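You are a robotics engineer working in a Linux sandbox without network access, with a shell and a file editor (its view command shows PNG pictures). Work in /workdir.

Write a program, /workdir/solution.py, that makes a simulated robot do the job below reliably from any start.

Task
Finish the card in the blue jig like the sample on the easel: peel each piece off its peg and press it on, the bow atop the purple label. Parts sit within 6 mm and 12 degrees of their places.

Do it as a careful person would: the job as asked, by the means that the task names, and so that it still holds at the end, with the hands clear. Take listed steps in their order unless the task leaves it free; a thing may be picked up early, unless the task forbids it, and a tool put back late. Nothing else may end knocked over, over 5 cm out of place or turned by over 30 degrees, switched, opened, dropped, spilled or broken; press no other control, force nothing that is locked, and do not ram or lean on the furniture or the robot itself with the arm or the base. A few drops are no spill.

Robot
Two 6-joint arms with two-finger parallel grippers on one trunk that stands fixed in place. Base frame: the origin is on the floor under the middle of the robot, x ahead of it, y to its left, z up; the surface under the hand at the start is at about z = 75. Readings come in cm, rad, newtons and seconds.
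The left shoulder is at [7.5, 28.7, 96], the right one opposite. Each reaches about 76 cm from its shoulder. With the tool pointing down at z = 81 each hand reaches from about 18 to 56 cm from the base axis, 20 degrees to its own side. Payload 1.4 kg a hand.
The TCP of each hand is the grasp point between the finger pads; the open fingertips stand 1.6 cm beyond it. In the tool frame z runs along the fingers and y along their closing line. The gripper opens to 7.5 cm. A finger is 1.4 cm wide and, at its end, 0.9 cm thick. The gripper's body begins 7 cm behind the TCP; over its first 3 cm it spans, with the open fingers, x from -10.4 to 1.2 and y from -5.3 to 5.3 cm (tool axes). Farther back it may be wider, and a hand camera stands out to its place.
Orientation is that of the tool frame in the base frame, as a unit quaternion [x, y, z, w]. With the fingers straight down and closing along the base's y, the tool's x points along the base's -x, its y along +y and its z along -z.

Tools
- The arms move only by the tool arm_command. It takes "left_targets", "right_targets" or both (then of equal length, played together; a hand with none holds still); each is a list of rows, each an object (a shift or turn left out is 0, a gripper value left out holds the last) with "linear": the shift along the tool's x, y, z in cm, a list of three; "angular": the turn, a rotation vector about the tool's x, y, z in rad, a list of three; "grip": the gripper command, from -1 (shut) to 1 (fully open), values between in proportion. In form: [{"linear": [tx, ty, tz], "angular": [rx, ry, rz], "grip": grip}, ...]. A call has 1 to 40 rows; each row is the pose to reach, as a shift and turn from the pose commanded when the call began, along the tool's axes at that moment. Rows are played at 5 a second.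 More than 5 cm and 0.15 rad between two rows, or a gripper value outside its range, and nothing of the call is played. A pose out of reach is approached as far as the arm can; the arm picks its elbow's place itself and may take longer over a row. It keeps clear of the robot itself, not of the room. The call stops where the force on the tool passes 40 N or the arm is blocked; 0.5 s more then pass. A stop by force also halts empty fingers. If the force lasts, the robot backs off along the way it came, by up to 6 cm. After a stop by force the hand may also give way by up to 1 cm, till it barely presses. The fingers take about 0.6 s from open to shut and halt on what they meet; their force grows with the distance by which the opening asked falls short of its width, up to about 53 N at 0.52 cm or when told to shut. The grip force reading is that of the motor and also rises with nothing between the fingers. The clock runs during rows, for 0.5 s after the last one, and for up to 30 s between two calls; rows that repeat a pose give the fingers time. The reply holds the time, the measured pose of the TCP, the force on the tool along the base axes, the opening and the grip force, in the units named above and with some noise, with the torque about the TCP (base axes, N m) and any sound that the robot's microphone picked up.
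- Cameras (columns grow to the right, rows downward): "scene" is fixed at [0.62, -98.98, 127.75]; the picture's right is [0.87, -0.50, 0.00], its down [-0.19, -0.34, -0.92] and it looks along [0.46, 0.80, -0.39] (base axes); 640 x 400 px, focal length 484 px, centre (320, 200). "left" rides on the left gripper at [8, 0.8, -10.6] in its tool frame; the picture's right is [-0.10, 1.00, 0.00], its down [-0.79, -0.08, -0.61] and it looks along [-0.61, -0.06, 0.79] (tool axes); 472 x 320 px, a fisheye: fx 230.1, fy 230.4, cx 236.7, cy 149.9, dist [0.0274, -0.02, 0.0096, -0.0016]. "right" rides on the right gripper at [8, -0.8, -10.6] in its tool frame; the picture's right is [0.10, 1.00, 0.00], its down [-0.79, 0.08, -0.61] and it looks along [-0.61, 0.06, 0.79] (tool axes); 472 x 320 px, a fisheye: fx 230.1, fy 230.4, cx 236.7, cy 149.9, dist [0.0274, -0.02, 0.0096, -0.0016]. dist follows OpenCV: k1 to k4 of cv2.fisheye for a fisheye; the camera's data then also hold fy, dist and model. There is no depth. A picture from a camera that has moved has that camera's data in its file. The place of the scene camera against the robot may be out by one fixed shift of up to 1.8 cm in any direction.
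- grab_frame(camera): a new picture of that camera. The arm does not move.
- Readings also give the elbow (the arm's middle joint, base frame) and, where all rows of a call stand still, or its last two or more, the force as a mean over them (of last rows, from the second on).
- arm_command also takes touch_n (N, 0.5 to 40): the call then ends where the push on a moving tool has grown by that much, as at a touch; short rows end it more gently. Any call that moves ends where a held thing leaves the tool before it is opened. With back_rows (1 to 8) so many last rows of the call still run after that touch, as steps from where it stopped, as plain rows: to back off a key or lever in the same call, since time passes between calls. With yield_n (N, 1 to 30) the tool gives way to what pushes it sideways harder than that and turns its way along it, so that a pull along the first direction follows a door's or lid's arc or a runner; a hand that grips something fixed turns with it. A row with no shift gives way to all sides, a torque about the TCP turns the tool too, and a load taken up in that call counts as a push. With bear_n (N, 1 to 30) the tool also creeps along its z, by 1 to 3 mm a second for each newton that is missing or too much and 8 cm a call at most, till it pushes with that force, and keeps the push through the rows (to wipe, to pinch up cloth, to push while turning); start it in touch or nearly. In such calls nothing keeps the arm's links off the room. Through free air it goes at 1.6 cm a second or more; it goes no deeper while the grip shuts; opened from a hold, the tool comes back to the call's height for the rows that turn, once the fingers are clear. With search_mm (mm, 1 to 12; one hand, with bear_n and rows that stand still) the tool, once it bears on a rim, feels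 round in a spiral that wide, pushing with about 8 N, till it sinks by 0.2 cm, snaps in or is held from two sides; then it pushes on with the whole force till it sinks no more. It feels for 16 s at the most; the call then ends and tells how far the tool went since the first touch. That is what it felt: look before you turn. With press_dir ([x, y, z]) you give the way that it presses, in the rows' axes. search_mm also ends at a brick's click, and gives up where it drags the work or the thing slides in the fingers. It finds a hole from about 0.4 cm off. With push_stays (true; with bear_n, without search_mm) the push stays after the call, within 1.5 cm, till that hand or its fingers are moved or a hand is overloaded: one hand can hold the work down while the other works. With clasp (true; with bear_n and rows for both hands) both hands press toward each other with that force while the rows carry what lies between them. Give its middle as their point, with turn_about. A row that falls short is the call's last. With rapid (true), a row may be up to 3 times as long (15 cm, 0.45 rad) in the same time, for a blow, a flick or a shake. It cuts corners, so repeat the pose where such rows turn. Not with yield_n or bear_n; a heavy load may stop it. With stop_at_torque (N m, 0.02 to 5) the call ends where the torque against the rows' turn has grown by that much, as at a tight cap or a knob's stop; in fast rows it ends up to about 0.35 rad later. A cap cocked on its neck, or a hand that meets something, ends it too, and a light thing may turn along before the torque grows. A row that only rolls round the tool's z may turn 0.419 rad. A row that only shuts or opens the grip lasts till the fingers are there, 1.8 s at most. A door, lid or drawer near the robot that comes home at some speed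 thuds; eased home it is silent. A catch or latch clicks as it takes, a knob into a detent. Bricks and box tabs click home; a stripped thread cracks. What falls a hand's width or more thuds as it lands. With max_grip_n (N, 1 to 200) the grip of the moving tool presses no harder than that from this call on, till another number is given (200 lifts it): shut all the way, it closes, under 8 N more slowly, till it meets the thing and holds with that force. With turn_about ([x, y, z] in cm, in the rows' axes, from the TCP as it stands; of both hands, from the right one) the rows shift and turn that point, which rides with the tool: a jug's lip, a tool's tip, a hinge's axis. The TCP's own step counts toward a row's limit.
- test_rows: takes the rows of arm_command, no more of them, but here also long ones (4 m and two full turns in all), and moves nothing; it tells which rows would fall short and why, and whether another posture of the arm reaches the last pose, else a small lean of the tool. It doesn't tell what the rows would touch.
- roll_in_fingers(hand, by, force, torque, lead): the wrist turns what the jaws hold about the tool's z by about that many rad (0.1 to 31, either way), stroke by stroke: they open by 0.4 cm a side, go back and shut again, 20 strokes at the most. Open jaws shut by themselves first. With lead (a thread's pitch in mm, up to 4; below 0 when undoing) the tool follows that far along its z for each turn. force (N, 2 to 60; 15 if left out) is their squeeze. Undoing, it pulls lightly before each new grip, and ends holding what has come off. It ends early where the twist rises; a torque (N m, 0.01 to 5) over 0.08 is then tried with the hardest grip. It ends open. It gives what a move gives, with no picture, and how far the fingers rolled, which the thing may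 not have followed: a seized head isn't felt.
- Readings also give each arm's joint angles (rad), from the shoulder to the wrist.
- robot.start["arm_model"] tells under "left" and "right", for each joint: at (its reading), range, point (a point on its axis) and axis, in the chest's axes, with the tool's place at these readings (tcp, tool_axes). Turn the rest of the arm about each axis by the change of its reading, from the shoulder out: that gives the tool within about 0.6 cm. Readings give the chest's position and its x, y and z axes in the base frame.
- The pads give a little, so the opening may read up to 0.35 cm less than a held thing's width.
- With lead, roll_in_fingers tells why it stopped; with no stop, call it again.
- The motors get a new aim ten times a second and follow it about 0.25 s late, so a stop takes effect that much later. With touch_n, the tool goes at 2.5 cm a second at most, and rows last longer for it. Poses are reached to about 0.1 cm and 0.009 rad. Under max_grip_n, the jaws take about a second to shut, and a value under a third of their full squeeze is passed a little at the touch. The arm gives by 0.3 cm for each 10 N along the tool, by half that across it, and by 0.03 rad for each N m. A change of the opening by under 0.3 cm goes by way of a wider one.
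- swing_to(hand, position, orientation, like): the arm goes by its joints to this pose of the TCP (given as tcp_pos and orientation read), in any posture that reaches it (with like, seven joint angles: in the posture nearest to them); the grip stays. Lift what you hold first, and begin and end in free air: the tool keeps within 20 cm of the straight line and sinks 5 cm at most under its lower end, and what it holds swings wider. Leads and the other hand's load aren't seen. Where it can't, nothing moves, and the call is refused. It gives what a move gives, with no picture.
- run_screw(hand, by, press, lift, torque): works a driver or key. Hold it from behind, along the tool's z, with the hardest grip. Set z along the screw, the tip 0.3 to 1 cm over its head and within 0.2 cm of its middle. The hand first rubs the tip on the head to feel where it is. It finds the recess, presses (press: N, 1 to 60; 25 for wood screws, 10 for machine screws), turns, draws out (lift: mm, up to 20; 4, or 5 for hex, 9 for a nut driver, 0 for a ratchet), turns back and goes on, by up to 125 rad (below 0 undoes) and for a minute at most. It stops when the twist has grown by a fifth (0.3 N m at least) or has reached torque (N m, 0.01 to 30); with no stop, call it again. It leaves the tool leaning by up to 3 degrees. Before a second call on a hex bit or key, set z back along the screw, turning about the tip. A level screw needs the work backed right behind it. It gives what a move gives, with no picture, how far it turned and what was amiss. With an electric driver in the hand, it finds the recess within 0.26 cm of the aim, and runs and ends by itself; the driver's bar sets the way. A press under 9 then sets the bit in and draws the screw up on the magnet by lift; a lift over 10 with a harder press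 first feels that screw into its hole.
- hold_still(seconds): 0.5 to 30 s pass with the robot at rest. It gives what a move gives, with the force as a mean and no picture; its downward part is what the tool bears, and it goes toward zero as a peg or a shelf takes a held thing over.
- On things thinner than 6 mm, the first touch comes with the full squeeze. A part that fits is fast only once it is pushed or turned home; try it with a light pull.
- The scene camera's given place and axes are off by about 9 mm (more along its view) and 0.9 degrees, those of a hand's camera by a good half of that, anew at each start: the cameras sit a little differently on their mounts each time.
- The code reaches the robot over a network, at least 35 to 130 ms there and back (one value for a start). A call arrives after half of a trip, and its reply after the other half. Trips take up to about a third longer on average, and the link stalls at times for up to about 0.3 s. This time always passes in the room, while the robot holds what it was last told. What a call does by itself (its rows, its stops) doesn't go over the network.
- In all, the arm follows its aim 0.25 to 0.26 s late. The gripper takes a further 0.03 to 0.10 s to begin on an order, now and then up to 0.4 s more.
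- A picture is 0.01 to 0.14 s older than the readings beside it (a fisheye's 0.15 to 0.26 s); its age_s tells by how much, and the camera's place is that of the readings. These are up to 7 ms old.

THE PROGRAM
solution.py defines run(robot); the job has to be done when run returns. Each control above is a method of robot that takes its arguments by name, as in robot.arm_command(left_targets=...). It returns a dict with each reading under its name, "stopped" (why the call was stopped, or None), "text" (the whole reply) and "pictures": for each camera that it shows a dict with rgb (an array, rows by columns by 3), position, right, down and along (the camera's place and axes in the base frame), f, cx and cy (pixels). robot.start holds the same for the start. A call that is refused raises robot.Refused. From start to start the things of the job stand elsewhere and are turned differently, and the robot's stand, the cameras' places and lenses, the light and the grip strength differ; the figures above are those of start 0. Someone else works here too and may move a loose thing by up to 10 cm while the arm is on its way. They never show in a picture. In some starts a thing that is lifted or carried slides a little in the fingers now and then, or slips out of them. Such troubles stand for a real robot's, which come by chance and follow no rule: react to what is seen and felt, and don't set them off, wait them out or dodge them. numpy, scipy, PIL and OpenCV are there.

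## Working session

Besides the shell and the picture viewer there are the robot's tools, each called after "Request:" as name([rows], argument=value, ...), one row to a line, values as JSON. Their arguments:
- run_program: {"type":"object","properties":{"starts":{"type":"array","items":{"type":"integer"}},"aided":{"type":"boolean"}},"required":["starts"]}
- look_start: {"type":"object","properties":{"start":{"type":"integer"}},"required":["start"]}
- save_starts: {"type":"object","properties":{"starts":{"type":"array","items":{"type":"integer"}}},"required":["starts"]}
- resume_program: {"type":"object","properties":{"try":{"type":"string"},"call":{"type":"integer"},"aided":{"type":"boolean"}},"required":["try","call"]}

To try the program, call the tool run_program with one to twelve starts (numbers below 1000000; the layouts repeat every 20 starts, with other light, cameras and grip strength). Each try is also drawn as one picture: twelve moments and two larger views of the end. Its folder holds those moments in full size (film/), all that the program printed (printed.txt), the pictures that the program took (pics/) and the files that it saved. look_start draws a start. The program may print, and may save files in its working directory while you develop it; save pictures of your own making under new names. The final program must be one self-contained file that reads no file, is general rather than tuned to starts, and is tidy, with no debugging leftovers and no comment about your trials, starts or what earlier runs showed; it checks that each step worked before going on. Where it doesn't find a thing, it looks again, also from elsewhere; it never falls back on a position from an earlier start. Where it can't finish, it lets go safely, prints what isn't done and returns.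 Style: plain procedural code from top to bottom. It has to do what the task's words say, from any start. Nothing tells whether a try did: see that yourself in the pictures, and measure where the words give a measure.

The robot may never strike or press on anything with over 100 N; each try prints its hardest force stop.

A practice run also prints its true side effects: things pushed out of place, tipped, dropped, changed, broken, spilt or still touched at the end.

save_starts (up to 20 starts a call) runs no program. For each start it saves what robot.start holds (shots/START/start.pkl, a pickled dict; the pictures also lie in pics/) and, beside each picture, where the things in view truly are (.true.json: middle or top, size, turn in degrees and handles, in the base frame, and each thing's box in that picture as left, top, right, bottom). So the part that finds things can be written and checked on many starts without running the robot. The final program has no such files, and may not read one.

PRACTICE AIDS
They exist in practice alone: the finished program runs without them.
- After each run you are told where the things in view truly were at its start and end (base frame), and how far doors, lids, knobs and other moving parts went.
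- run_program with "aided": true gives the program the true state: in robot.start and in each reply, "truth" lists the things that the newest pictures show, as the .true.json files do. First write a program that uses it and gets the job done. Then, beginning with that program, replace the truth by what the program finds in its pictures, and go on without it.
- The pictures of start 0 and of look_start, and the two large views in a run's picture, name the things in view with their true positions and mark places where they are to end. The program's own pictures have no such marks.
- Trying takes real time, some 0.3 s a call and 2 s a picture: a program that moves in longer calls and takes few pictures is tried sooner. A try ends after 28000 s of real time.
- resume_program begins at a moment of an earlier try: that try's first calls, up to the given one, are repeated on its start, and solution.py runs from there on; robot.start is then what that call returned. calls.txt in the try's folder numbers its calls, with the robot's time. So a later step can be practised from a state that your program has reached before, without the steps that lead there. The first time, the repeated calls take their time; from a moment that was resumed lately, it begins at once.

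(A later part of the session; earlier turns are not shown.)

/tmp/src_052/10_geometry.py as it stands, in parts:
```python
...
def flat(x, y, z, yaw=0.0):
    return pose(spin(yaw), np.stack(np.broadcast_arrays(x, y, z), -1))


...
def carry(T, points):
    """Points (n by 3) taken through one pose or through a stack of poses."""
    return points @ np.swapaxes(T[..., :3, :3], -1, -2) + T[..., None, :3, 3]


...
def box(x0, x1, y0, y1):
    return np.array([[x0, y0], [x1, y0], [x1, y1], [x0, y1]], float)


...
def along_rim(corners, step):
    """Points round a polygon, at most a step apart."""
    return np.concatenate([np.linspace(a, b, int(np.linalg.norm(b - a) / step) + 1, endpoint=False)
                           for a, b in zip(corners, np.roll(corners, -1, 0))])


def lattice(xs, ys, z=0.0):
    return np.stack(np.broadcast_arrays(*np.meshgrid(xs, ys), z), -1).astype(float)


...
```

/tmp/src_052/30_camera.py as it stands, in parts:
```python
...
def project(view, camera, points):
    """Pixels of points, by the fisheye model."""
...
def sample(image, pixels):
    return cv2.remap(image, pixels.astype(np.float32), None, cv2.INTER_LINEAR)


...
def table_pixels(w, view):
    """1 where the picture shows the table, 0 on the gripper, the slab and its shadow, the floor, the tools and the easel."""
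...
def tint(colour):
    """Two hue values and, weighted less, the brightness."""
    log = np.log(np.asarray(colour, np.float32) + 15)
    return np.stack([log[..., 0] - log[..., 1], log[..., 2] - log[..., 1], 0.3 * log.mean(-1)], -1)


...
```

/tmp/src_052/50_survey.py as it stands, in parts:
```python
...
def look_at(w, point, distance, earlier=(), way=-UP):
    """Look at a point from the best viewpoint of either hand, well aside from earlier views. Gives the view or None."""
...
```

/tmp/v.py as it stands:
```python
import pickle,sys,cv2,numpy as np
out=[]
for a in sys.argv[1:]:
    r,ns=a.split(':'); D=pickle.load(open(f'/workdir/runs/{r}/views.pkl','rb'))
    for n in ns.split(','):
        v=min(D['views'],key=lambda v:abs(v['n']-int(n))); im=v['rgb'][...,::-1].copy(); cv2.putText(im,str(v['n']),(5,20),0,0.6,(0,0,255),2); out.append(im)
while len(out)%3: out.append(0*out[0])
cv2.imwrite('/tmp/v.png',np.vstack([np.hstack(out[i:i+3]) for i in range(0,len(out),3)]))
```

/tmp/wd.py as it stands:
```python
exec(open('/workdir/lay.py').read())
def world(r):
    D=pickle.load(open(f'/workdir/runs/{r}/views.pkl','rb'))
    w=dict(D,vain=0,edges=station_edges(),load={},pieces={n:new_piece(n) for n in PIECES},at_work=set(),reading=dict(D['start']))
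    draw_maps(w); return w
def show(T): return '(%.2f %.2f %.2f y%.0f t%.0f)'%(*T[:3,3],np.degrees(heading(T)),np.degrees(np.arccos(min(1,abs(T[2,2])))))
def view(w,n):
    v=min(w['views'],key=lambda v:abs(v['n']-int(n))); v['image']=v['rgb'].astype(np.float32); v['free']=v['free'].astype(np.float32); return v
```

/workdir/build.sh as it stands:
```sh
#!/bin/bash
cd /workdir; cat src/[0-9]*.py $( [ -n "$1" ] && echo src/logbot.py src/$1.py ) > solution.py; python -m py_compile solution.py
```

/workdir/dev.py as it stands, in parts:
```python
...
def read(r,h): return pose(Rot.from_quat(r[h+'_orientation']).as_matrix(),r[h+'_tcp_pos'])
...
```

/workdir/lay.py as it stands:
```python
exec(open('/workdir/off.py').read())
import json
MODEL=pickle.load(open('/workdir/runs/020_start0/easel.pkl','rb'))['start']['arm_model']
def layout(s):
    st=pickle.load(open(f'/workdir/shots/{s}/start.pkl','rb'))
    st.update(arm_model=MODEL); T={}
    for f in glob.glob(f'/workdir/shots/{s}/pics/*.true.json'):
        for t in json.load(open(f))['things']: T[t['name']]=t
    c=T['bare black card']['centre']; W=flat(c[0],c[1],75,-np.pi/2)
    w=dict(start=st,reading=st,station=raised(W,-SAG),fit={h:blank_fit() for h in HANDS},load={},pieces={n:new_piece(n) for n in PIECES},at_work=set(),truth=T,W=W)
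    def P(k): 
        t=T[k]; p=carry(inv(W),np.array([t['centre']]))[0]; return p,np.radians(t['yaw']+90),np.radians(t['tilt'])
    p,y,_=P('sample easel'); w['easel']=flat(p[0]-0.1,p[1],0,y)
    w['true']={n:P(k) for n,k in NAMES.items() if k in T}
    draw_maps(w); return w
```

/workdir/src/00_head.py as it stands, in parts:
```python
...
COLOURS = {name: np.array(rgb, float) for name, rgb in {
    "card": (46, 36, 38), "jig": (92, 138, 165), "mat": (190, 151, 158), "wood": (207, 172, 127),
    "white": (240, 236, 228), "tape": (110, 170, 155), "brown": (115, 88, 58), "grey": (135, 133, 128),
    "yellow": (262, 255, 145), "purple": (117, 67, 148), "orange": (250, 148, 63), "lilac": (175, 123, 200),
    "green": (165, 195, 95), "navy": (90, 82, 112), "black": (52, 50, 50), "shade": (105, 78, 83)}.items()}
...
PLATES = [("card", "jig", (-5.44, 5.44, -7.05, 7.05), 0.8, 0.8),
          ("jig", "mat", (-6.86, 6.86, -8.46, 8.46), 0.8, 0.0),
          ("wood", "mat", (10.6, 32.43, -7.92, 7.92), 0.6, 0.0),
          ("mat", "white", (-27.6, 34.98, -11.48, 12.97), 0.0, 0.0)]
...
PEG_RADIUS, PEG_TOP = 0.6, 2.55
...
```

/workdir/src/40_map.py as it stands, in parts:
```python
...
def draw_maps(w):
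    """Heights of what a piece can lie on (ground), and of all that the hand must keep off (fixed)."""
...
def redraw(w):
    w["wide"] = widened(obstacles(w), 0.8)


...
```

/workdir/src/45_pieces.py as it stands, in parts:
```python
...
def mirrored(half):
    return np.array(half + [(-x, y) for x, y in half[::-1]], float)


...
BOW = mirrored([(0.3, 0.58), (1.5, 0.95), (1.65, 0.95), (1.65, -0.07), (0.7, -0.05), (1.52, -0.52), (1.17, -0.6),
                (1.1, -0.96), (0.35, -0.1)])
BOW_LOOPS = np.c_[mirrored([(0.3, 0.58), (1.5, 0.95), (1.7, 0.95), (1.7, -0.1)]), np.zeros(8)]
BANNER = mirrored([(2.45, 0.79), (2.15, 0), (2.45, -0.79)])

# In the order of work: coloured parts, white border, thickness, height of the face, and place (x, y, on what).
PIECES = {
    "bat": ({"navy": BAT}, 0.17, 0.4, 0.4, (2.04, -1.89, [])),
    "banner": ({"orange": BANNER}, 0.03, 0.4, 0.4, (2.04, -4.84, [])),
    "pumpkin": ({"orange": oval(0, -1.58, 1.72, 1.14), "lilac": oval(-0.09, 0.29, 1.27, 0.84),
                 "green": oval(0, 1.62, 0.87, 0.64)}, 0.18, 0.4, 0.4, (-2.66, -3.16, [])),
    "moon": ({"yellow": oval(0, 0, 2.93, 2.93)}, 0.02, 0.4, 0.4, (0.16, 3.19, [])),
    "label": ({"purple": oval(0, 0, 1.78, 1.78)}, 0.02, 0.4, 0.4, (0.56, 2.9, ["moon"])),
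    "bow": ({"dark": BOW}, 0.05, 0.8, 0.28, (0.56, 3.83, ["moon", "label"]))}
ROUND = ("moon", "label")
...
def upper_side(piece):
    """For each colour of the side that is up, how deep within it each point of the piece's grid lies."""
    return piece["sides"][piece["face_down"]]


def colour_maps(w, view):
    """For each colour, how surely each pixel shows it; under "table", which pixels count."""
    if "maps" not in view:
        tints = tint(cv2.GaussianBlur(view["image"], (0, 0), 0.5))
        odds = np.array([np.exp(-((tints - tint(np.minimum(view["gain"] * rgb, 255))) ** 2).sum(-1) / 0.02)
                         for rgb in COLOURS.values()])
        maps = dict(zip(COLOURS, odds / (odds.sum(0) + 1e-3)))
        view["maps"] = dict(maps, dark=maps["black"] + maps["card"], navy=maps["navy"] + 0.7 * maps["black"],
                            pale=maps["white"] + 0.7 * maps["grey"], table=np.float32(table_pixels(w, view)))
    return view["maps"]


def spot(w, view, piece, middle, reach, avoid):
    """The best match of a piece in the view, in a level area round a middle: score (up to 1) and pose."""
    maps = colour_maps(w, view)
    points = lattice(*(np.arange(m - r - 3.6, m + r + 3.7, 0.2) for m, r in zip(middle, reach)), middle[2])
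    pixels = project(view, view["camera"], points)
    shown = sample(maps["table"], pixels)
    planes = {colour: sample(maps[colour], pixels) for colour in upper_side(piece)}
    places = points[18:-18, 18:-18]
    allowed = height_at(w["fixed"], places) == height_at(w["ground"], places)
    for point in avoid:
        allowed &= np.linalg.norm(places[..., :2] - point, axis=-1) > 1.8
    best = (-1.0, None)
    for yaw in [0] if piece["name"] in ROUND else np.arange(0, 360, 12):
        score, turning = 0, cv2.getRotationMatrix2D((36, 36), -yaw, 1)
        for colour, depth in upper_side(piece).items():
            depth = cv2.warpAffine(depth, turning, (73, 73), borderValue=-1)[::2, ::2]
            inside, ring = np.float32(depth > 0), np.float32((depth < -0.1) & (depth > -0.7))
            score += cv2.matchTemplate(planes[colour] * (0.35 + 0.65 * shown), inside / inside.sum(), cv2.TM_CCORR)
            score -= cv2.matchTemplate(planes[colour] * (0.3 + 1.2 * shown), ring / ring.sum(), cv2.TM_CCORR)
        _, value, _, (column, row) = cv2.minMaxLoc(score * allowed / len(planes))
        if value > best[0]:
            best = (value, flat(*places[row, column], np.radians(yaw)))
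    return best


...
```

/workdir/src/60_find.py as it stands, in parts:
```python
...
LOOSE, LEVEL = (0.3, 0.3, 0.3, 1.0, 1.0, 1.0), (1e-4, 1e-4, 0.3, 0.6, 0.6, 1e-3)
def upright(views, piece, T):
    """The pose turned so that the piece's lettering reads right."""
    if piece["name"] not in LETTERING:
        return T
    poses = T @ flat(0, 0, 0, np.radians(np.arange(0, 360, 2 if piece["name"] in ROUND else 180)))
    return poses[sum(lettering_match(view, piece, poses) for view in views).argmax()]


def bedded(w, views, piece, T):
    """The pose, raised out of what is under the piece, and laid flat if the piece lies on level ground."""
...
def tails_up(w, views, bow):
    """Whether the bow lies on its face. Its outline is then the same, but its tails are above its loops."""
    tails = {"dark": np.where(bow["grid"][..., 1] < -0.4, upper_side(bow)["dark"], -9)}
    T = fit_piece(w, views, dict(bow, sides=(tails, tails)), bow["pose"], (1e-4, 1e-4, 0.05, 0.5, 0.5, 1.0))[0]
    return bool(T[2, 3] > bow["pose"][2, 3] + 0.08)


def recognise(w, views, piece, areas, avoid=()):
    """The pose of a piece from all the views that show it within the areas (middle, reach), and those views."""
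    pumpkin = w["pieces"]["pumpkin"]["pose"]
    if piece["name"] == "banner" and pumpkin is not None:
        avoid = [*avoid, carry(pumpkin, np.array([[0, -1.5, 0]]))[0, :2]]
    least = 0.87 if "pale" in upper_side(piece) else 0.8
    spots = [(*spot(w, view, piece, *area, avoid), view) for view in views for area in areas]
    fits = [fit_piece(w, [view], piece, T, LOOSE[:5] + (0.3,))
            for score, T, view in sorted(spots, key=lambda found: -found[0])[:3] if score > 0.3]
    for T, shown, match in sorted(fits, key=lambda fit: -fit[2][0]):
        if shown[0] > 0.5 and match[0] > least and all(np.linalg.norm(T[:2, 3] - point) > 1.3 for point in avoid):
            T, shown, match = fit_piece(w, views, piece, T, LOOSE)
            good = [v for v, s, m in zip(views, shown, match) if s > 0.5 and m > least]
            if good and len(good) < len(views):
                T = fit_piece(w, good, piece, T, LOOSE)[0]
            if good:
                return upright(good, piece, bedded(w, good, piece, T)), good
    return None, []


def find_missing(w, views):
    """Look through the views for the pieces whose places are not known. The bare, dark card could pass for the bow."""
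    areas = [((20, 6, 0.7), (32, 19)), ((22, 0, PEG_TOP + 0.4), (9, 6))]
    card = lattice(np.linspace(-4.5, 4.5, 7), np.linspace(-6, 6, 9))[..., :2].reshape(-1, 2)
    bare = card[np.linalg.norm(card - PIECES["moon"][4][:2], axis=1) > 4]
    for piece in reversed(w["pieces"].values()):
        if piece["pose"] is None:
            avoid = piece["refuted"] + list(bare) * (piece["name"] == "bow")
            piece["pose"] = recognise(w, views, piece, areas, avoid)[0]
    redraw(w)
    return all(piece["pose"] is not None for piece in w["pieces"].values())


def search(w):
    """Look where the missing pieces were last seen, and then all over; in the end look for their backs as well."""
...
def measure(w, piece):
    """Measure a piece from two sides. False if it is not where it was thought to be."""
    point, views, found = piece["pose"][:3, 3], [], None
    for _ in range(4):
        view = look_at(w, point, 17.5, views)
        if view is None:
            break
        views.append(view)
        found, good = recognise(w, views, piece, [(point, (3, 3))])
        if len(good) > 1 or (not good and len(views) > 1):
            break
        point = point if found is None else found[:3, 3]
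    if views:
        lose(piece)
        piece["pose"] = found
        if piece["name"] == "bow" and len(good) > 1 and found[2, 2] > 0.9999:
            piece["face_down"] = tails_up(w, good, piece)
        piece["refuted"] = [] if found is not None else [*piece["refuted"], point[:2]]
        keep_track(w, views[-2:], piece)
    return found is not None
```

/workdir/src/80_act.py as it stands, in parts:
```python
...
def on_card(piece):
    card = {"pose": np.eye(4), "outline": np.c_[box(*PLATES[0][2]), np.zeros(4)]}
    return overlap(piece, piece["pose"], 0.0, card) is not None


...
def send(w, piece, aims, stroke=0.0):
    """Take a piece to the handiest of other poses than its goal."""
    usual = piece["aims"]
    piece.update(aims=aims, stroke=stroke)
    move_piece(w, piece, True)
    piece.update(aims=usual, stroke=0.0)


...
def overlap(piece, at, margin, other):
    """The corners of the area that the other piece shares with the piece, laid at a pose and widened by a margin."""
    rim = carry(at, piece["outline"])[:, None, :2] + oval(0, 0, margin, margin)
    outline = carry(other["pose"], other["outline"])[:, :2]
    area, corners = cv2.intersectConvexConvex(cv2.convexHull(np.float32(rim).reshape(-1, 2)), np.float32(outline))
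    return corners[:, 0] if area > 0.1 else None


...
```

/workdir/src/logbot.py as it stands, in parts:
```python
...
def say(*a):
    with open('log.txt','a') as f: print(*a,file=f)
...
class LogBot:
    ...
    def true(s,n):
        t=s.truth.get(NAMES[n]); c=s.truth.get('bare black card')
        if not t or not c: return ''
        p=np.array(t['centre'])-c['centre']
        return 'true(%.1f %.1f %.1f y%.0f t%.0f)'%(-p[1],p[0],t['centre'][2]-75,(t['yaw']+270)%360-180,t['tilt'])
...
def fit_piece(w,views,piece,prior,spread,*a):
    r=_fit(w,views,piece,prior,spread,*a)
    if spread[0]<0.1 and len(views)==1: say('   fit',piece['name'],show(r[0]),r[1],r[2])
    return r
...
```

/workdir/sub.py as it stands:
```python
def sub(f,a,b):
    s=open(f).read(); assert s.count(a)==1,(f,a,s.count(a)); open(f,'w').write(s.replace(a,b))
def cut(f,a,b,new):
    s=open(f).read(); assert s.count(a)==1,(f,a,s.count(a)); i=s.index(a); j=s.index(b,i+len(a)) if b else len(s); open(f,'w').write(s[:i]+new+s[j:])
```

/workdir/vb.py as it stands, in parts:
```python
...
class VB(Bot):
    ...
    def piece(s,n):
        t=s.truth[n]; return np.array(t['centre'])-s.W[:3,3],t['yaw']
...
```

```bash
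cd /workdir; grep -E "^(SEARCH|   look|  found|MEASURE)" runs/058_start2/log.txt | awk '/real job/{f=1} {print}' | sed -n '/found banner (28.05/,/#241/p' | cut -c1-110 | head -30; cat > /tmp/t3.py <<'EOF'
exec(open('/tmp/wd.py').read())
for r,cases in [('058_start2',[(235,flat(27.96,2.28,1.4,np.radians(113))),(266,flat(29.72,.69,1.4,np.radians(-53))),(281,flat(29.89,-1.43,1.4,np.radians(115)))]),('058_start4',[(413,flat(-3.9,-5.9,.55,np.radians(23))),(439,flat(-4.93,-4.92,.35,np.radians(-3))),(688,flat(-2.24,-5.92,.51,np.radians(-22)))])]:
    w=world(r); p=w['pieces']['banner']
    for n,T in cases:
        vs=[view(w,v['n']) for v in w['views'] if v['n']<=n][-2:]
        for d in (False,True):
            p['face_down']=d
            for v in vs:
                U,s,m=fit_piece(w,[v],p,T,LOOSE[:5]+(0.3,))
                print(r,v['n'],d,show(U),s,m)
EOF
python /tmp/t3.py; python /tmp/v.py 058_start2:232,235,266
```

```text
  found banner (28.05 0.23 1.40 y-97 t0) true(21.0 0.4 1.2 y77 t180)
  found pumpkin (27.09 0.86 1.00 y106 t0) true(27.1 0.9 0.8 y106 t0)
  found moon (6.95 8.22 1.25 y0 t1) true(6.9 8.3 1.0 y2 t0)
  found label (21.46 -0.13 1.00 y-104 t0) true(21.3 -0.1 0.8 y-26 t180)
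  found bow (16.30 2.84 0.88 y47 t0) true(16.3 2.8 1.0 y-133 t180)
   look #177 l agree 197/93 (5.77 -3.51 4.41 y-15 t20) rest [-0.24 -0.33  0.17  0.13 -0.    0.05]
   look #180 l agree 300/162 (9.14 -4.56 6.85 y-15 t20) rest [-0.23 -0.11  0.04  0.06 -0.07  0.1 ]
MEASURE bat try 1 True (9.88 -5.97 0.84 y-54 t17) true(9.9 -6.0 0.7 y-54 t15) miss 8.85 56 #180
   look #184 l agree 174/92 (9.74 -5.99 3.59 y-151 t5) rest [ 0.15 -0.26  0.28  0.13  0.05 -0.02]
   look #187 l agree 160/90 (9.97 -6.08 2.08 y-151 t6) rest [ 0.18 -0.22  0.11  0.07  0.02 -0.01]
   look #196 l agree 165/92 (10.04 -6.05 2.44 y-151 t6) rest [ 0.02 -0.23  0.06  0.07 -0.04 -0.03]
   look #199 l agree 313/161 (2.21 -1.95 3.07 y-98 t15) rest [-0.37 -0.3  -0.11  0.11 -0.12 -0.1 ]
   look #202 l agree 274/141 (1.93 -2.18 2.14 y-99 t16) rest [-0.38 -0.32  0.3   0.14 -0.03 -0.05]
   look #210 l agree 362/184 (4.05 1.69 5.70 y-105 t10) rest [-0.34 -0.32  0.12  0.14  0.01 -0.05]
   look #213 l agree 308/157 (1.54 -0.66 7.15 y-30 t19) rest [-0.39  0.16 -0.04 -0.03 -0.02  0.12]
MEASURE bat try 2 True (2.08 -2.03 1.20 y-3 t0) true(2.1 -2.1 1.0 y-3 t0) miss 0.14 3 #213
   look #216 l agree 336/178 (2.12 -2.04 3.60 y-90 t0) rest [-0.26 -0.24 -0.04 -0.02 -0.06  0.05]
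   look #226 l agree 412/200 (27.27 3.30 6.49 y-60 t0) rest [ 0.35  0.08  0.03  0.05  0.1  -0.12]
   look #229 l agree 184/76 (30.04 -0.59 6.64 y-180 t9) rest [ 0.54 -0.04  0.14  0.06  0.24 -0.23]
MEASURE banner try 1 False None true(21.0 0.4 1.2 y77 t180)  #229
SEARCH ['banner']
   look #232 l agree 207/85 (29.18 -1.25 11.61 y165 t0) rest [ 0.28 -0.07  0.26  0.05  0.13 -0.14]
   look #235 l agree 307/156 (19.04 8.27 11.37 y150 t9) rest [ 0.25 -0.05  0.08 -0.05  0.01 -0.05]
  found banner (27.96 2.28 1.40 y113 t0) true(21.0 0.4 1.2 y77 t180)
  found pumpkin (27.11 0.88 1.00 y106 t0) true(27.1 0.9 0.8 y106 t0)
  found moon (6.88 8.25 1.20 y0 t1) true(6.9 8.3 1.0 y2 t0)
  found label (21.46 -0.13 1.00 y-104 t0) true(21.3 -0.1 0.8 y-26 t180)
  found bow (16.30 2.89 0.88 y49 t0) true(16.3 2.8 1.0 y-133 t180)
   look #238 l agree 201/83 (30.16 -0.21 6.40 y149 t0) rest [ 0.19 -0.05 -0.05 -0.09  0.   -0.08]
   look #241 l agree 258/113 (28.79 4.39 6.79 y-90 t10) rest [ 0.3   0.24 -0.13 -0.08  0.03 -0.17]
058_start2 232 False (28.23 1.97 1.46 y110 t10) [1.] [0.65]
058_start2 235 False (28.09 1.98 1.53 y114 t17) [1.] [0.77]
058_start2 232 True (27.38 1.80 1.37 y114 t2) [1.] [0.7]
058_start2 235 True (27.17 1.86 1.36 y113 t3) [1.] [0.71]
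058_start2 262 False (28.99 0.67 1.01 y-61 t5) [1.] [0.75]
058_start2 266 False (29.46 0.75 1.57 y-61 t13) [1.] [0.78]
058_start2 262 True (29.95 0.78 1.45 y-53 t1) [1.] [0.7]
058_start2 266 True (29.20 0.81 1.47 y-47 t7) [1.] [0.71]
058_start2 278 False (29.54 -1.09 1.39 y113 t4) [1.] [0.4]
058_start2 281 False (29.63 -0.91 1.72 y106 t9) [1.] [0.68]
058_start2 278 True (29.93 -1.44 1.39 y115 t1) [1.] [0.71]
058_start2 281 True (30.23 -1.25 1.40 y110 t2) [1.] [0.71]
058_start4 409 False (-3.90 -5.90 0.55 y23 t0) [0.] [0.]
058_start4 412 False (-3.84 -5.84 0.60 y23 t12) [1.] [0.92]
058_start4 409 True (-3.90 -5.90 0.55 y23 t0) [0.] [0.]
058_start4 412 True (-4.10 -5.35 0.56 y19 t9) [1.] [0.66]
058_start4 435 False (-4.93 -4.92 0.35 y-3 t0) [0.] [0.]
058_start4 438 False (-4.76 -4.92 0.41 y-3 t14) [1.] [0.89]
058_start4 435 True (-4.93 -4.92 0.35 y-3 t0) [0.] [0.]
058_start4 438 True (-5.15 -5.67 0.52 y3 t13) [1.] [0.67]
058_start4 685 False (-2.24 -5.92 0.51 y-22 t0) [0.] [0.]
058_start4 688 False (-2.25 -5.91 0.51 y-22 t20) [1.] [0.91]
058_start4 685 True (-2.24 -5.92 0.51 y-22 t0) [0.] [0.]
058_start4 688 True (-2.29 -5.97 0.49 y-28 t3) [1.] [0.71]
```

View /tmp/v.png

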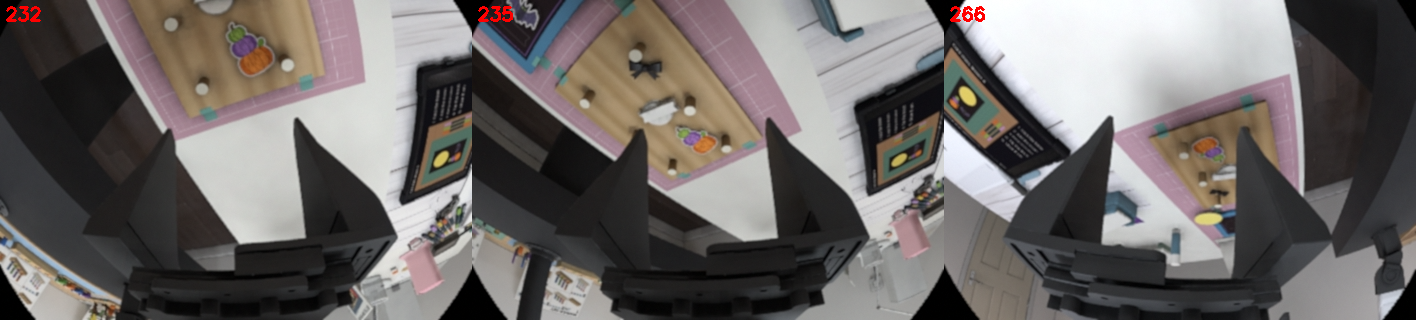

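```bash
cd /workdir; cat > /tmp/p.py <<'EOF'
from sub import *
cut('src/60_find.py','def recognise(','def find_missing','''def in_line(view, T, points):
    """Whether the view shows a pose where it shows one of the points."""
    eye = view["camera"][:3, 3]
    sight = (T[:3, 3] - eye) / np.linalg.norm(T[:3, 3] - eye)
    return any(np.linalg.norm(np.cross(point - eye, sight)) < 1.3 for point in points)


def recognise(w, views, piece, areas, avoid=()):
    """The pose of a piece from all the views that show it within the areas (middle, reach), and those views."""
    pumpkin, least = w["pieces"]["pumpkin"]["pose"], 0.87 if "pale" in upper_side(piece) else 0.8
    if piece["name"] == "banner" and pumpkin is not None:
        avoid = [*avoid, *carry(pumpkin, np.array([[0, -1.5, 0]]))]
    spots = [(*spot(w, view, piece, *area, avoid), view) for view in views for area in areas]
    fits = [(*fit_piece(w, [view], piece, T, LOOSE[:5] + (0.3,)), view)
            for score, T, view in sorted(spots, key=lambda found: -found[0])[:3] if score > 0.3]
    for T, shown, match, view in sorted(fits, key=lambda fit: -fit[2][0]):
        if shown[0] > 0.5 and match[0] > least and not in_line(view, T, avoid):
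            T, shown, match = fit_piece(w, views, piece, T, LOOSE)
            good = [v for v, s, m in zip(views, shown, match) if s > 0.5 and m > least]
            if good and len(good) < len(views):
                T = fit_piece(w, good, piece, T, LOOSE)[0]
            if good:
                return upright(good, piece, bedded(w, good, piece, T)), good
    return None, []


''')
sub('src/60_find.py','''    card = lattice(np.linspace(-4.5, 4.5, 7), np.linspace(-6, 6, 9))[..., :2].reshape(-1, 2)
    bare = card[np.linalg.norm(card - PIECES["moon"][4][:2], axis=1) > 4]
''','''    card = lattice(np.linspace(-4.5, 4.5, 7), np.linspace(-6, 6, 9), PLATES[0][3]).reshape(-1, 3)
    bare = card[np.linalg.norm(card - w["pieces"]["moon"]["goal"][:3, 3], axis=1) > 4]
''')
sub('src/60_find.py','[*piece["refuted"], point[:2]]','[*piece["refuted"], point]')
sub('src/45_pieces.py','''    for point in avoid:
        allowed &= np.linalg.norm(places[..., :2] - point, axis=-1) > 1.8
''','''    for point in avoid:
        allowed &= ~in_line(view, places, point, 1.6)
''')
cut('src/60_find.py','def in_line(','def recognise(','')
sub('src/60_find.py','not in_line(view, T, avoid):','not any(in_line(view, T[:3, 3], point, 1.3) for point in avoid):')
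sub('src/45_pieces.py','def spot(','''def in_line(view, places, point, margin):
    """Whether the lines of sight to the places pass a point within a margin."""
    eye = view["camera"][:3, 3]
    return np.linalg.norm(np.cross(places - eye, point - eye), axis=-1) < margin * np.linalg.norm(places - eye, axis=-1)


def spot(''')
EOF
PYTHONPATH=. python /tmp/p.py; cat > /tmp/t3.py <<'EOF'
exec(open('/tmp/wd.py').read())
import time
for r,P,ns in [('058_start2',flat(27.09,0.86,1.0,np.radians(106)),(175,235,266,281,293,306,331,346)),('058_start4',flat(-2.7,-3.3,1.2,0.0),(413,439,575,688,709,1030))]:
    w=world(r); p=w['pieces']['banner']; w['pieces']['pumpkin']['pose']=P
    for n in ns:
        vs=[view(w,v['n']) for v in w['views'] if v['n']<=n][-2:]
        for k,q in w['pieces'].items():
            if k not in('pumpkin','bow'): q['pose']=flat(-40,-40,0)
        p['pose']=None; w['pieces']['bow']['pose']=None; t=time.time()
        find_missing(w,vs)
        print(r,n,p['pose'] is not None and (show(p['pose']),fit_piece(w,vs,p,p['pose'],LOOSE)[1:]),'bow',w['pieces']['bow']['pose'] is not None and show(w['pieces']['bow']['pose']),'%.1f s'%(time.time()-t))
EOF
python /tmp/t3.py
```

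```text
058_start2 175 False bow False 3.1 s
058_start2 235 False bow (15.88 3.79 2.84 y57 t21) 3.6 s
058_start2 266 False bow (15.50 2.16 0.88 y36 t0) 3.1 s
058_start2 281 False bow (16.17 2.84 0.88 y41 t0) 2.7 s
058_start2 293 False bow (16.27 2.84 0.88 y47 t0) 2.8 s
058_start2 306 False bow (16.25 2.90 0.88 y46 t0) 3.4 s
058_start2 331 False bow (16.26 2.88 0.88 y45 t0) 2.5 s
058_start2 346 False bow (16.32 2.91 0.88 y49 t0) 3.1 s
058_start4 413 False bow False 2.3 s
058_start4 439 False bow (23.64 2.41 0.88 y41 t0) 3.0 s
058_start4 575 False bow (23.63 2.46 0.88 y41 t0) 3.0 s
058_start4 688 False bow False 2.4 s
058_start4 709 False bow (23.69 2.44 0.88 y42 t0) 3.2 s
058_start4 1030 False bow (16.12 -1.59 0.88 y90 t0) 2.3 s
```

```bash
cd /workdir; cp src/deep.py /tmp/deep_flip.py; cat > src/deep.py <<'EOF'

def find_easel(w): draw_maps(w)
def finish_card(w):
    search(w)
    p=w['pieces']['bow']
    k=int(abs(w['start']['left_tcp_pos'][0]*100))%3
    aims=flat(*[(3.5,0.0),(3.0,-3.5),(1.5,-0.5)][k],0.8+p['face'],np.radians(np.arange(0,360,30)))
    for k in range(3):
        if p['pose'] is None: search(w)
        if measure(w,p):
            p['hemmed']=True; send(w,p,aims)
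            if on_card(p): break
    views=[]
    for d in (17.5,17.5,24,24): views+=filter(None,[look_at(w,p['pose'][:3,3],d,views[-1:])])
    say('PEEL result',show(p['pose']),w['robot'].true('bow'),[v['n'] for v in views])
EOF
./build.sh deep
```

```text
(no output)
```

Request:
run_program(starts=[4,6,1,8], aided=true)

```text
start 4: the program ran to its end; ended at 144 s after 65 calls; force stops 0; side effects: none; picture: runs/059_start4/film.png
truly, at the start (base frame, cm): moon sticker middle [37.4, 6.5, 75.9], turned 126.0 degrees; round label sticker middle [23.3, -19.9, 75.2], turned -171.0 degrees; pumpkin sticker middle [40.9, -13.3, 75.6], turned 159.0 degrees; bat sticker middle [38.8, -0.7, 75.8], turned 179.0 degrees; banner sticker middle [22.5, 1.1, 75.5], turned -102.0 degrees; ribbon bow middle [25.7, -10.4, 76.0], turned 62.0 degrees; bare black card middle [31.5, 16.0, 75.7], turned -90.0 degrees; glue stick cap middle [50.0, 14.5, 82.8], turned 90.0 degrees; punch lever middle [57.8, -3.5, 80.4], turned to -0.0 degrees (shut 0.0, open 17.0); circle punch middle [58.0, -3.5, 77.3], turned 90.0 degrees; glue stick middle [50.0, 14.5, 79.0], turned 90.0 degrees; sample easel middle [32.4, 36.1, 82.5], turned -97.0 degrees; purple card strip middle [62.0, 5.5, 75.0], turned 93.0 degrees; tablet middle [61.5, -32.4, 75.8], turned 90.0 degrees; burnisher middle [68.0, -17.0, 75.2], turned 90.0 degrees; button dish middle [70.5, -6.0, 76.2], turned 90.0 degrees
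truly, at the end (base frame, cm): moon sticker middle [37.4, 6.5, 75.9], turned 126.0 degrees; round label sticker middle [23.3, -19.9, 75.2], turned -171.0 degrees; pumpkin sticker middle [40.9, -13.3, 75.6], turned 159.0 degrees; bat sticker middle [38.8, -0.7, 75.8], turned 179.0 degrees; banner sticker middle [22.5, 1.1, 75.5], turned -102.0 degrees; ribbon bow middle [28.1, 13.0, 76.2], turned 178.0 degrees; sample easel middle [32.4, 36.1, 82.5], turned -97.0 degrees; bare black card middle [31.5, 16.0, 75.7], turned -90.0 degrees; glue stick cap middle [50.0, 14.5, 82.8], turned 90.0 degrees; glue stick middle [50.0, 14.5, 79.0], turned 90.0 degrees; tablet middle [61.5, -32.4, 75.8], turned 90.0 degrees; bare acrylic block middle [64.9, -52.1, 75.9], turned 130.0 degrees
truly, parts that move: punch lever turns from 0 (shut) to 17 (open) degrees: -0 at the start, -0 to -0 on the way, -0 at the end; press crank turns from 0 (shut) to 1440 (open) degrees: 0 at the start, 0 to 0 on the way, 0 at the end; tablet power key slides from 0 (shut) to 2 (open) mm: -0 at the start, -0 to -0 on the way, -0 at the end
Not done: bat, banner, pumpkin, moon, label, bow

start 6: the program ran to its end; ended at 141 s after 67 calls; force stops 0; side effects: none; picture: runs/059_start6/film.png
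truly, at the start (base frame, cm): moon sticker middle [45.1, -6.4, 75.2], turned 82.0 degrees; round label sticker middle [43.4, -25.0, 75.2], turned 114.0 degrees; pumpkin sticker middle [27.9, -28.1, 75.6], turned -13.0 degrees; bat sticker middle [21.6, -1.7, 75.7], turned -152.0 degrees; banner sticker middle [35.7, -5.9, 75.8], turned -171.0 degrees; ribbon bow middle [30.8, -15.9, 76.0], turned -66.0 degrees; bare black card middle [31.5, 6.0, 75.7], turned -90.0 degrees; sample easel middle [28.6, 25.0, 82.5], turned -93.0 degrees; glue stick cap middle [50.0, 4.5, 82.8], turned 90.0 degrees; glue stick middle [50.0, 4.5, 79.0], turned 90.0 degrees; punch lever middle [57.8, -13.5, 80.4], turned to -0.0 degrees (shut 0.0, open 17.0); circle punch middle [58.0, -13.5, 77.3], turned 90.0 degrees; tablet middle [61.5, -42.4, 75.8], turned 90.0 degrees; purple card strip middle [62.0, -4.5, 75.0], turned 93.0 degrees; burnisher middle [68.0, -27.1, 75.2], turned 90.0 degrees
truly, at the end (base frame, cm): moon sticker middle [45.1, -6.4, 75.2], turned 82.0 degrees; round label sticker middle [43.4, -25.0, 75.2], turned 114.0 degrees; pumpkin sticker middle [27.9, -28.1, 75.6], turned -13.0 degrees; bat sticker middle [21.6, -1.7, 75.7], turned -152.0 degrees; banner sticker middle [35.7, -5.9, 75.8], turned -171.0 degrees; ribbon bow middle [31.3, 2.5, 76.2], turned -91.0 degrees; sample easel middle [28.6, 25.0, 82.5], turned -93.0 degrees; tablet middle [61.5, -42.4, 75.8], turned 90.0 degrees; bare black card middle [31.5, 6.0, 75.7], turned -90.0 degrees; punch lever middle [57.8, -13.5, 80.4], turned to -0.0 degrees (shut 0.0, open 17.0); glue stick cap middle [50.0, 4.5, 82.8], turned 90.0 degrees; circle punch middle [58.0, -13.5, 77.3], turned 90.0 degrees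; glue stick middle [50.0, 4.5, 79.0], turned 90.0 degrees; burnisher middle [68.0, -27.1, 75.2], turned 90.0 degrees
truly, parts that move: punch lever turns from 0 (shut) to 17 (open) degrees: -0 at the start, -0 to -0 on the way, -0 at the end; press crank turns from 0 (shut) to 1440 (open) degrees: 0 at the start, 0 to 0 on the way, 0 at the end; tablet power key slides from 0 (shut) to 2 (open) mm: -0 at the start, -0 to -0 on the way, -0 at the end
Not done: bat, banner, pumpkin, moon, label, bow

start 1: the program ran to its end; ended at 141 s after 65 calls; force stops 0; side effects: none; picture: runs/059_start1/film.png
truly, at the start (base frame, cm): moon sticker middle [24.1, 7.1, 75.9], turned 30.0 degrees; round label sticker middle [21.0, -0.7, 75.2], turned -123.0 degrees; pumpkin sticker middle [33.6, -19.8, 75.2], turned 93.0 degrees; bat sticker middle [22.1, -8.0, 75.6], turned 9.0 degrees; banner sticker middle [44.7, -1.6, 75.2], turned 118.0 degrees; ribbon bow middle [24.7, -18.1, 75.4], turned 125.0 degrees; bare black card middle [31.5, 16.0, 75.7], turned -90.0 degrees; glue stick cap middle [50.0, 14.5, 82.8], turned 90.0 degrees; sample easel middle [33.3, 32.9, 82.5], turned -80.0 degrees; glue stick middle [50.0, 14.5, 79.0], turned 90.0 degrees; punch lever middle [57.8, -3.5, 80.4], turned to -0.0 degrees (shut 0.0, open 17.0); circle punch middle [58.0, -3.5, 77.3], turned 90.0 degrees; tablet middle [61.5, -32.4, 75.8], turned 90.0 degrees; burnisher middle [68.0, -17.1, 75.2], turned 90.0 degrees; purple card strip middle [62.0, 5.5, 75.0], turned 93.0 degrees; button dish middle [70.5, -6.0, 76.2], turned 90.0 degrees
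truly, at the end (base frame, cm): moon sticker middle [24.1, 7.1, 75.9], turned 30.0 degrees; round label sticker middle [21.0, -0.7, 75.2], turned -123.0 degrees; pumpkin sticker middle [33.6, -19.8, 75.2], turned 93.0 degrees; bat sticker middle [22.1, -8.0, 75.6], turned 9.0 degrees; banner sticker middle [44.7, -1.6, 75.2], turned 118.0 degrees; ribbon bow middle [27.9, 12.9, 76.2], turned 59.0 degrees; sample easel middle [33.3, 32.9, 82.5], turned -80.0 degrees; bare black card middle [31.5, 16.0, 75.7], turned -90.0 degrees; glue stick cap middle [50.0, 14.5, 82.8], turned 90.0 degrees; glue stick middle [50.0, 14.5, 79.0], turned 90.0 degrees; tablet middle [61.5, -32.4, 75.8], turned 90.0 degrees; bare acrylic block middle [64.9, -52.1, 75.9], turned 130.0 degrees
truly, parts that move: punch lever turns from 0 (shut) to 17 (open) degrees: -0 at the start, -0 to -0 on the way, -0 at the end; press crank turns from 0 (shut) to 1440 (open) degrees: 0 at the start, 0 to 0 on the way, 0 at the end; tablet power key slides from 0 (shut) to 2 (open) mm: -0 at the start, -0 to -0 on the way, -0 at the end
Not done: bat, banner, pumpkin, moon, label, bow

start 8: the program ran to its end; ended at 140 s after 63 calls; force stops 0; side effects: none; picture: runs/059_start8/film.png
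truly, at the start (base frame, cm): moon sticker middle [44.1, -12.1, 75.7], turned 85.0 degrees; round label sticker middle [37.8, -0.7, 75.6], turned -111.0 degrees; pumpkin sticker middle [56.8, -11.7, 75.5], turned -89.0 degrees; bat sticker middle [48.9, 12.6, 75.9], turned -129.0 degrees; banner sticker middle [59.3, 3.4, 75.2], turned 63.0 degrees; ribbon bow middle [48.1, 6.2, 76.0], turned -36.0 degrees; bare black card middle [46.5, 21.0, 75.7], turned -90.0 degrees; sample easel middle [45.8, 40.1, 82.5], turned -92.0 degrees; glue stick cap middle [65.0, 19.5, 82.8], turned 90.0 degrees; glue stick middle [65.0, 19.5, 79.0], turned 90.0 degrees
truly, at the end (base frame, cm): moon sticker middle [44.1, -12.1, 75.7], turned 85.0 degrees; round label sticker middle [37.8, -0.7, 75.6], turned -111.0 degrees; pumpkin sticker middle [56.8, -11.7, 75.5], turned -89.0 degrees; bat sticker middle [48.9, 12.6, 75.9], turned -129.0 degrees; banner sticker middle [59.3, 3.4, 75.2], turned 63.0 degrees; ribbon bow middle [46.0, 19.6, 76.2], turned 90.0 degrees; sample easel middle [45.8, 40.1, 82.5], turned -92.0 degrees; bare black card middle [46.5, 21.0, 75.7], turned -90.0 degrees; glue stick cap middle [65.0, 19.5, 82.8], turned 90.0 degrees; glue stick middle [65.0, 19.5, 79.0], turned 90.0 degrees
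truly, parts that move: punch lever turns from 0 (shut) to 17 (open) degrees: -0 at the start, -0 to -0 on the way, -0 at the end; tablet power key slides from 0 (shut) to 2 (open) mm: -0 at the start, -0 to -0 on the way, -0 at the end; steel roller turns from -10 (shut) to 1100 (open) degrees: 0 at the start, 0 to 0 on the way, 0 at the end
Not done: bat, banner, pumpkin, moon, label, bow
```

```bash
cd /workdir; grep -h "PEEL result" runs/059_*/log.txt; cat > /tmp/t4.py <<'EOF'
exec(open('/tmp/wd.py').read())
import re
rows=[]
for r in sorted(glob.glob('runs/059_*')):
    r=r.split('/')[1]; w=world(r)
    l=[l for l in open(f'runs/{r}/log.txt') if l.startswith('PEEL result')][0]
    X,Y,Z,YAW=map(float,re.search(r'true\((\S+) (\S+) (\S+) y(\S+) ',l).groups()); ns=eval(l[l.index('['):])
    row=[]
    for n in ns:
        v=view(w,n)
        P=lattice(np.linspace(-7,7,280),np.linspace(4,-8,240),1.08)
        px=project(v,v['camera'],P)
        im=cv2.remap(v['image'],px.astype(np.float32),None,cv2.INTER_CUBIC)/v['gain']
        im=np.clip(im*2.2,0,255).astype(np.uint8)[...,::-1].copy()
        row.append(im)
    rows.append(np.hstack(row))
cv2.imwrite('/tmp/v.png',np.vstack(rows))
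EOF
python /tmp/t4.py
```

```text
PEEL result (3.02 -3.52 1.05 y150 t0) true(3.1 -3.6 1.2 y149 t0) [55, 58, 61, 64]
PEEL result (3.04 -3.59 1.08 y-90 t0) true(3.0 -3.4 1.2 y-92 t0) [55, 58, 61, 64]
PEEL result (3.36 0.03 1.08 y-0 t0) true(3.5 -0.2 1.2 y-1 t0) [56, 60, 63, 66]
PEEL result (1.41 -0.50 1.12 y180 t0) true(1.4 -0.5 1.2 y-180 t0) [53, 56, 59, 62]
```

View /tmp/v.png

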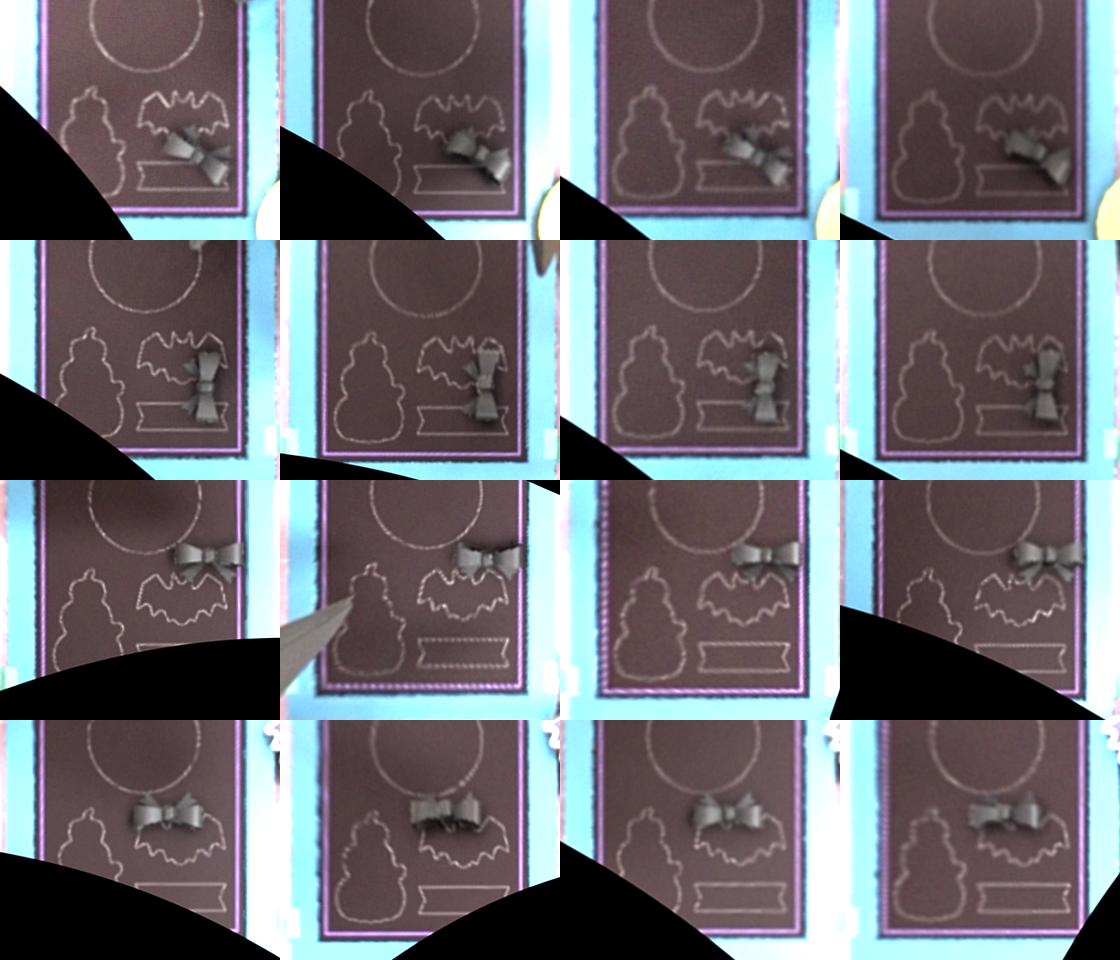

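```bash
cd /workdir; cat > /tmp/p.py <<'EOF'
from sub import *
cut('src/45_pieces.py','def colour_maps(','def in_line(','''def unlike_card(w, view, tints, dark):
    """0 where the picture shows the bare card, whose black is redder than the bow's, and 1 elsewhere."""
    moon = w["pieces"]["moon"]
    rims = [np.c_[along_rim(1.02 * box(*PLATES[0][2]), 1.0), np.full(54, PLATES[0][3])]]
    rims += [carry(moon["goal"], moon["outline"])] * moon["pressed"]
    outlines = [project(view, view["camera"], rim).round().astype(np.int32) for rim in rims]
    bare = cv2.fillPoly(np.zeros(dark.shape, np.uint8), outlines, 1) * view["free"] > 0
    red = cv2.GaussianBlur(tints[..., 0], (0, 0), 0.8)
    level = np.median(np.r_[red[bare & (dark > 0.8)], 0.0])
    return np.where(bare, np.clip((level - red - 0.03) / 0.07, 0, 1), 1).astype(np.float32)


def colour_maps(w, view):
    """For each colour, how surely each pixel shows it; under "table", which pixels count."""
    if "maps" not in view:
        tints = tint(cv2.GaussianBlur(view["image"], (0, 0), 0.5))
        odds = np.array([np.exp(-((tints - tint(np.minimum(view["gain"] * rgb, 255))) ** 2).sum(-1) / 0.02)
                         for rgb in COLOURS.values()])
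        maps = dict(zip(COLOURS, odds / (odds.sum(0) + 1e-3)))
        dark = maps["black"] + maps["card"]
        view["maps"] = dict(maps, dark=dark, ribbon=dark * unlike_card(w, view, tints, dark),
                            navy=maps["navy"] + 0.7 * maps["black"], pale=maps["white"] + 0.7 * maps["grey"],
                            table=np.float32(table_pixels(w, view)))
    return view["maps"]


''')
sub('src/45_pieces.py','''    rims = [np.c_[along_rim(1.02 * box(*PLATES[0][2]), 1.0), np.full(54, PLATES[0][3])]]
    rims += [carry(moon["goal"], moon["outline"])] * moon["pressed"]
''','''    rims = [along_rim(CARD * [1.02, 1.02, 1], 1.0)] + [carry(moon["goal"], moon["outline"])] * moon["pressed"]
''')
sub('src/45_pieces.py','''BANNER = mirrored([(2.45, 0.79), (2.15, 0), (2.45, -0.79)])
''','''BANNER = mirrored([(2.45, 0.79), (2.15, 0), (2.45, -0.79)])
CARD = np.c_[box(*PLATES[0][2]), np.full(4, PLATES[0][3])]
''')
sub('src/45_pieces.py','"bow": ({"dark": BOW}','"bow": ({"ribbon": BOW}')
sub('src/60_find.py','''{"dark": np.where(bow["grid"][..., 1] < -0.4, upper_side(bow)["dark"], -9)}''','''{"ribbon": np.where(bow["grid"][..., 1] < -0.4, upper_side(bow)["ribbon"], -9)}''')
cut('src/60_find.py','def find_missing(','    redraw(w)','''def find_missing(w, views):
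    """Look through the views for the pieces whose places are not known, on the table and on the pegs."""
    areas = [((20, 6, 0.7), (32, 19)), ((22, 0, PEG_TOP + 0.4), (9, 6))]
    for piece in reversed(w["pieces"].values()):
        if piece["pose"] is None:
            piece["pose"] = recognise(w, views, piece, areas, piece["refuted"])[0]
''')
sub('src/80_act.py','''    card = {"pose": np.eye(4), "outline": np.c_[box(*PLATES[0][2]), np.zeros(4)]}
    return overlap(piece, piece["pose"], 0.0, card) is not None''','''    return overlap(piece, piece["pose"], 0.0, {"pose": np.eye(4), "outline": CARD}) is not None''')
EOF
PYTHONPATH=. python /tmp/p.py; cat > /tmp/t4.py <<'EOF'
exec(open('/tmp/wd.py').read())
import re
rows=[]
areas = [((20, 6, 0.7), (32, 19)), ((22, 0, PEG_TOP + 0.4), (9, 6))]
for r in sorted(glob.glob('runs/059_*')):
    r=r.split('/')[1]; w=world(r); p=w['pieces']['bow']
    l=[l for l in open(f'runs/{r}/log.txt') if l.startswith('PEEL result')][0]
    X,Y,Z,YAW=map(float,re.search(r'true\((\S+) (\S+) (\S+) y(\S+) ',l).groups()); ns=eval(l[l.index('['):])
    row=[]
    for n in ns:
        v=view(w,n)
        P=lattice(np.linspace(-7,7,280),np.linspace(4,-8,240),1.08)
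        px=project(v,v['camera'],P)
        row.append((255*sample(colour_maps(w,v)['ribbon'],px)).astype(np.uint8))
    rows.append(np.hstack(row))
    for k in (0,2):
        vs=[view(w,n) for n in ns[k:k+2]]; p['pose']=None
        T,good=recognise(w,vs,p,areas); p['pose']=T
        print(r,(X,Y,YAW),T is not None and (show(T),len(good),tails_up(w,good,p)),fit_piece(w,vs,p,flat(X,Y,1.08,np.radians(YAW)),LOOSE)[2])
cv2.imwrite('/tmp/v.png',np.vstack(rows))
EOF
python /tmp/t4.py
```

```text
059_start1 (3.1, -3.6, 149.0) ('(3.11 -3.61 1.08 y148 t0)', 2, False) [0.92 0.91]
059_start1 (3.1, -3.6, 149.0) ('(3.10 -3.61 1.08 y148 t0)', 2, False) [0.92 0.92]
059_start4 (3.0, -3.4, -92.0) ('(3.06 -3.38 1.08 y-92 t0)', 2, False) [0.95 0.94]
059_start4 (3.0, -3.4, -92.0) ('(3.09 -3.36 1.08 y-92 t0)', 2, False) [0.93 0.94]
059_start6 (3.5, -0.2, -1.0) ('(3.50 -0.15 1.08 y-1 t0)', 2, False) [0.91 0.91]
059_start6 (3.5, -0.2, -1.0) ('(3.46 -0.12 1.08 y-1 t0)', 2, False) [0.9  0.91]
059_start8 (1.4, -0.5, -180.0) ('(1.42 -0.55 1.08 y-180 t0)', 2, False) [0.91 0.89]
059_start8 (1.4, -0.5, -180.0) ('(1.44 -0.52 1.08 y179 t0)', 2, False) [0.92 0.92]
```

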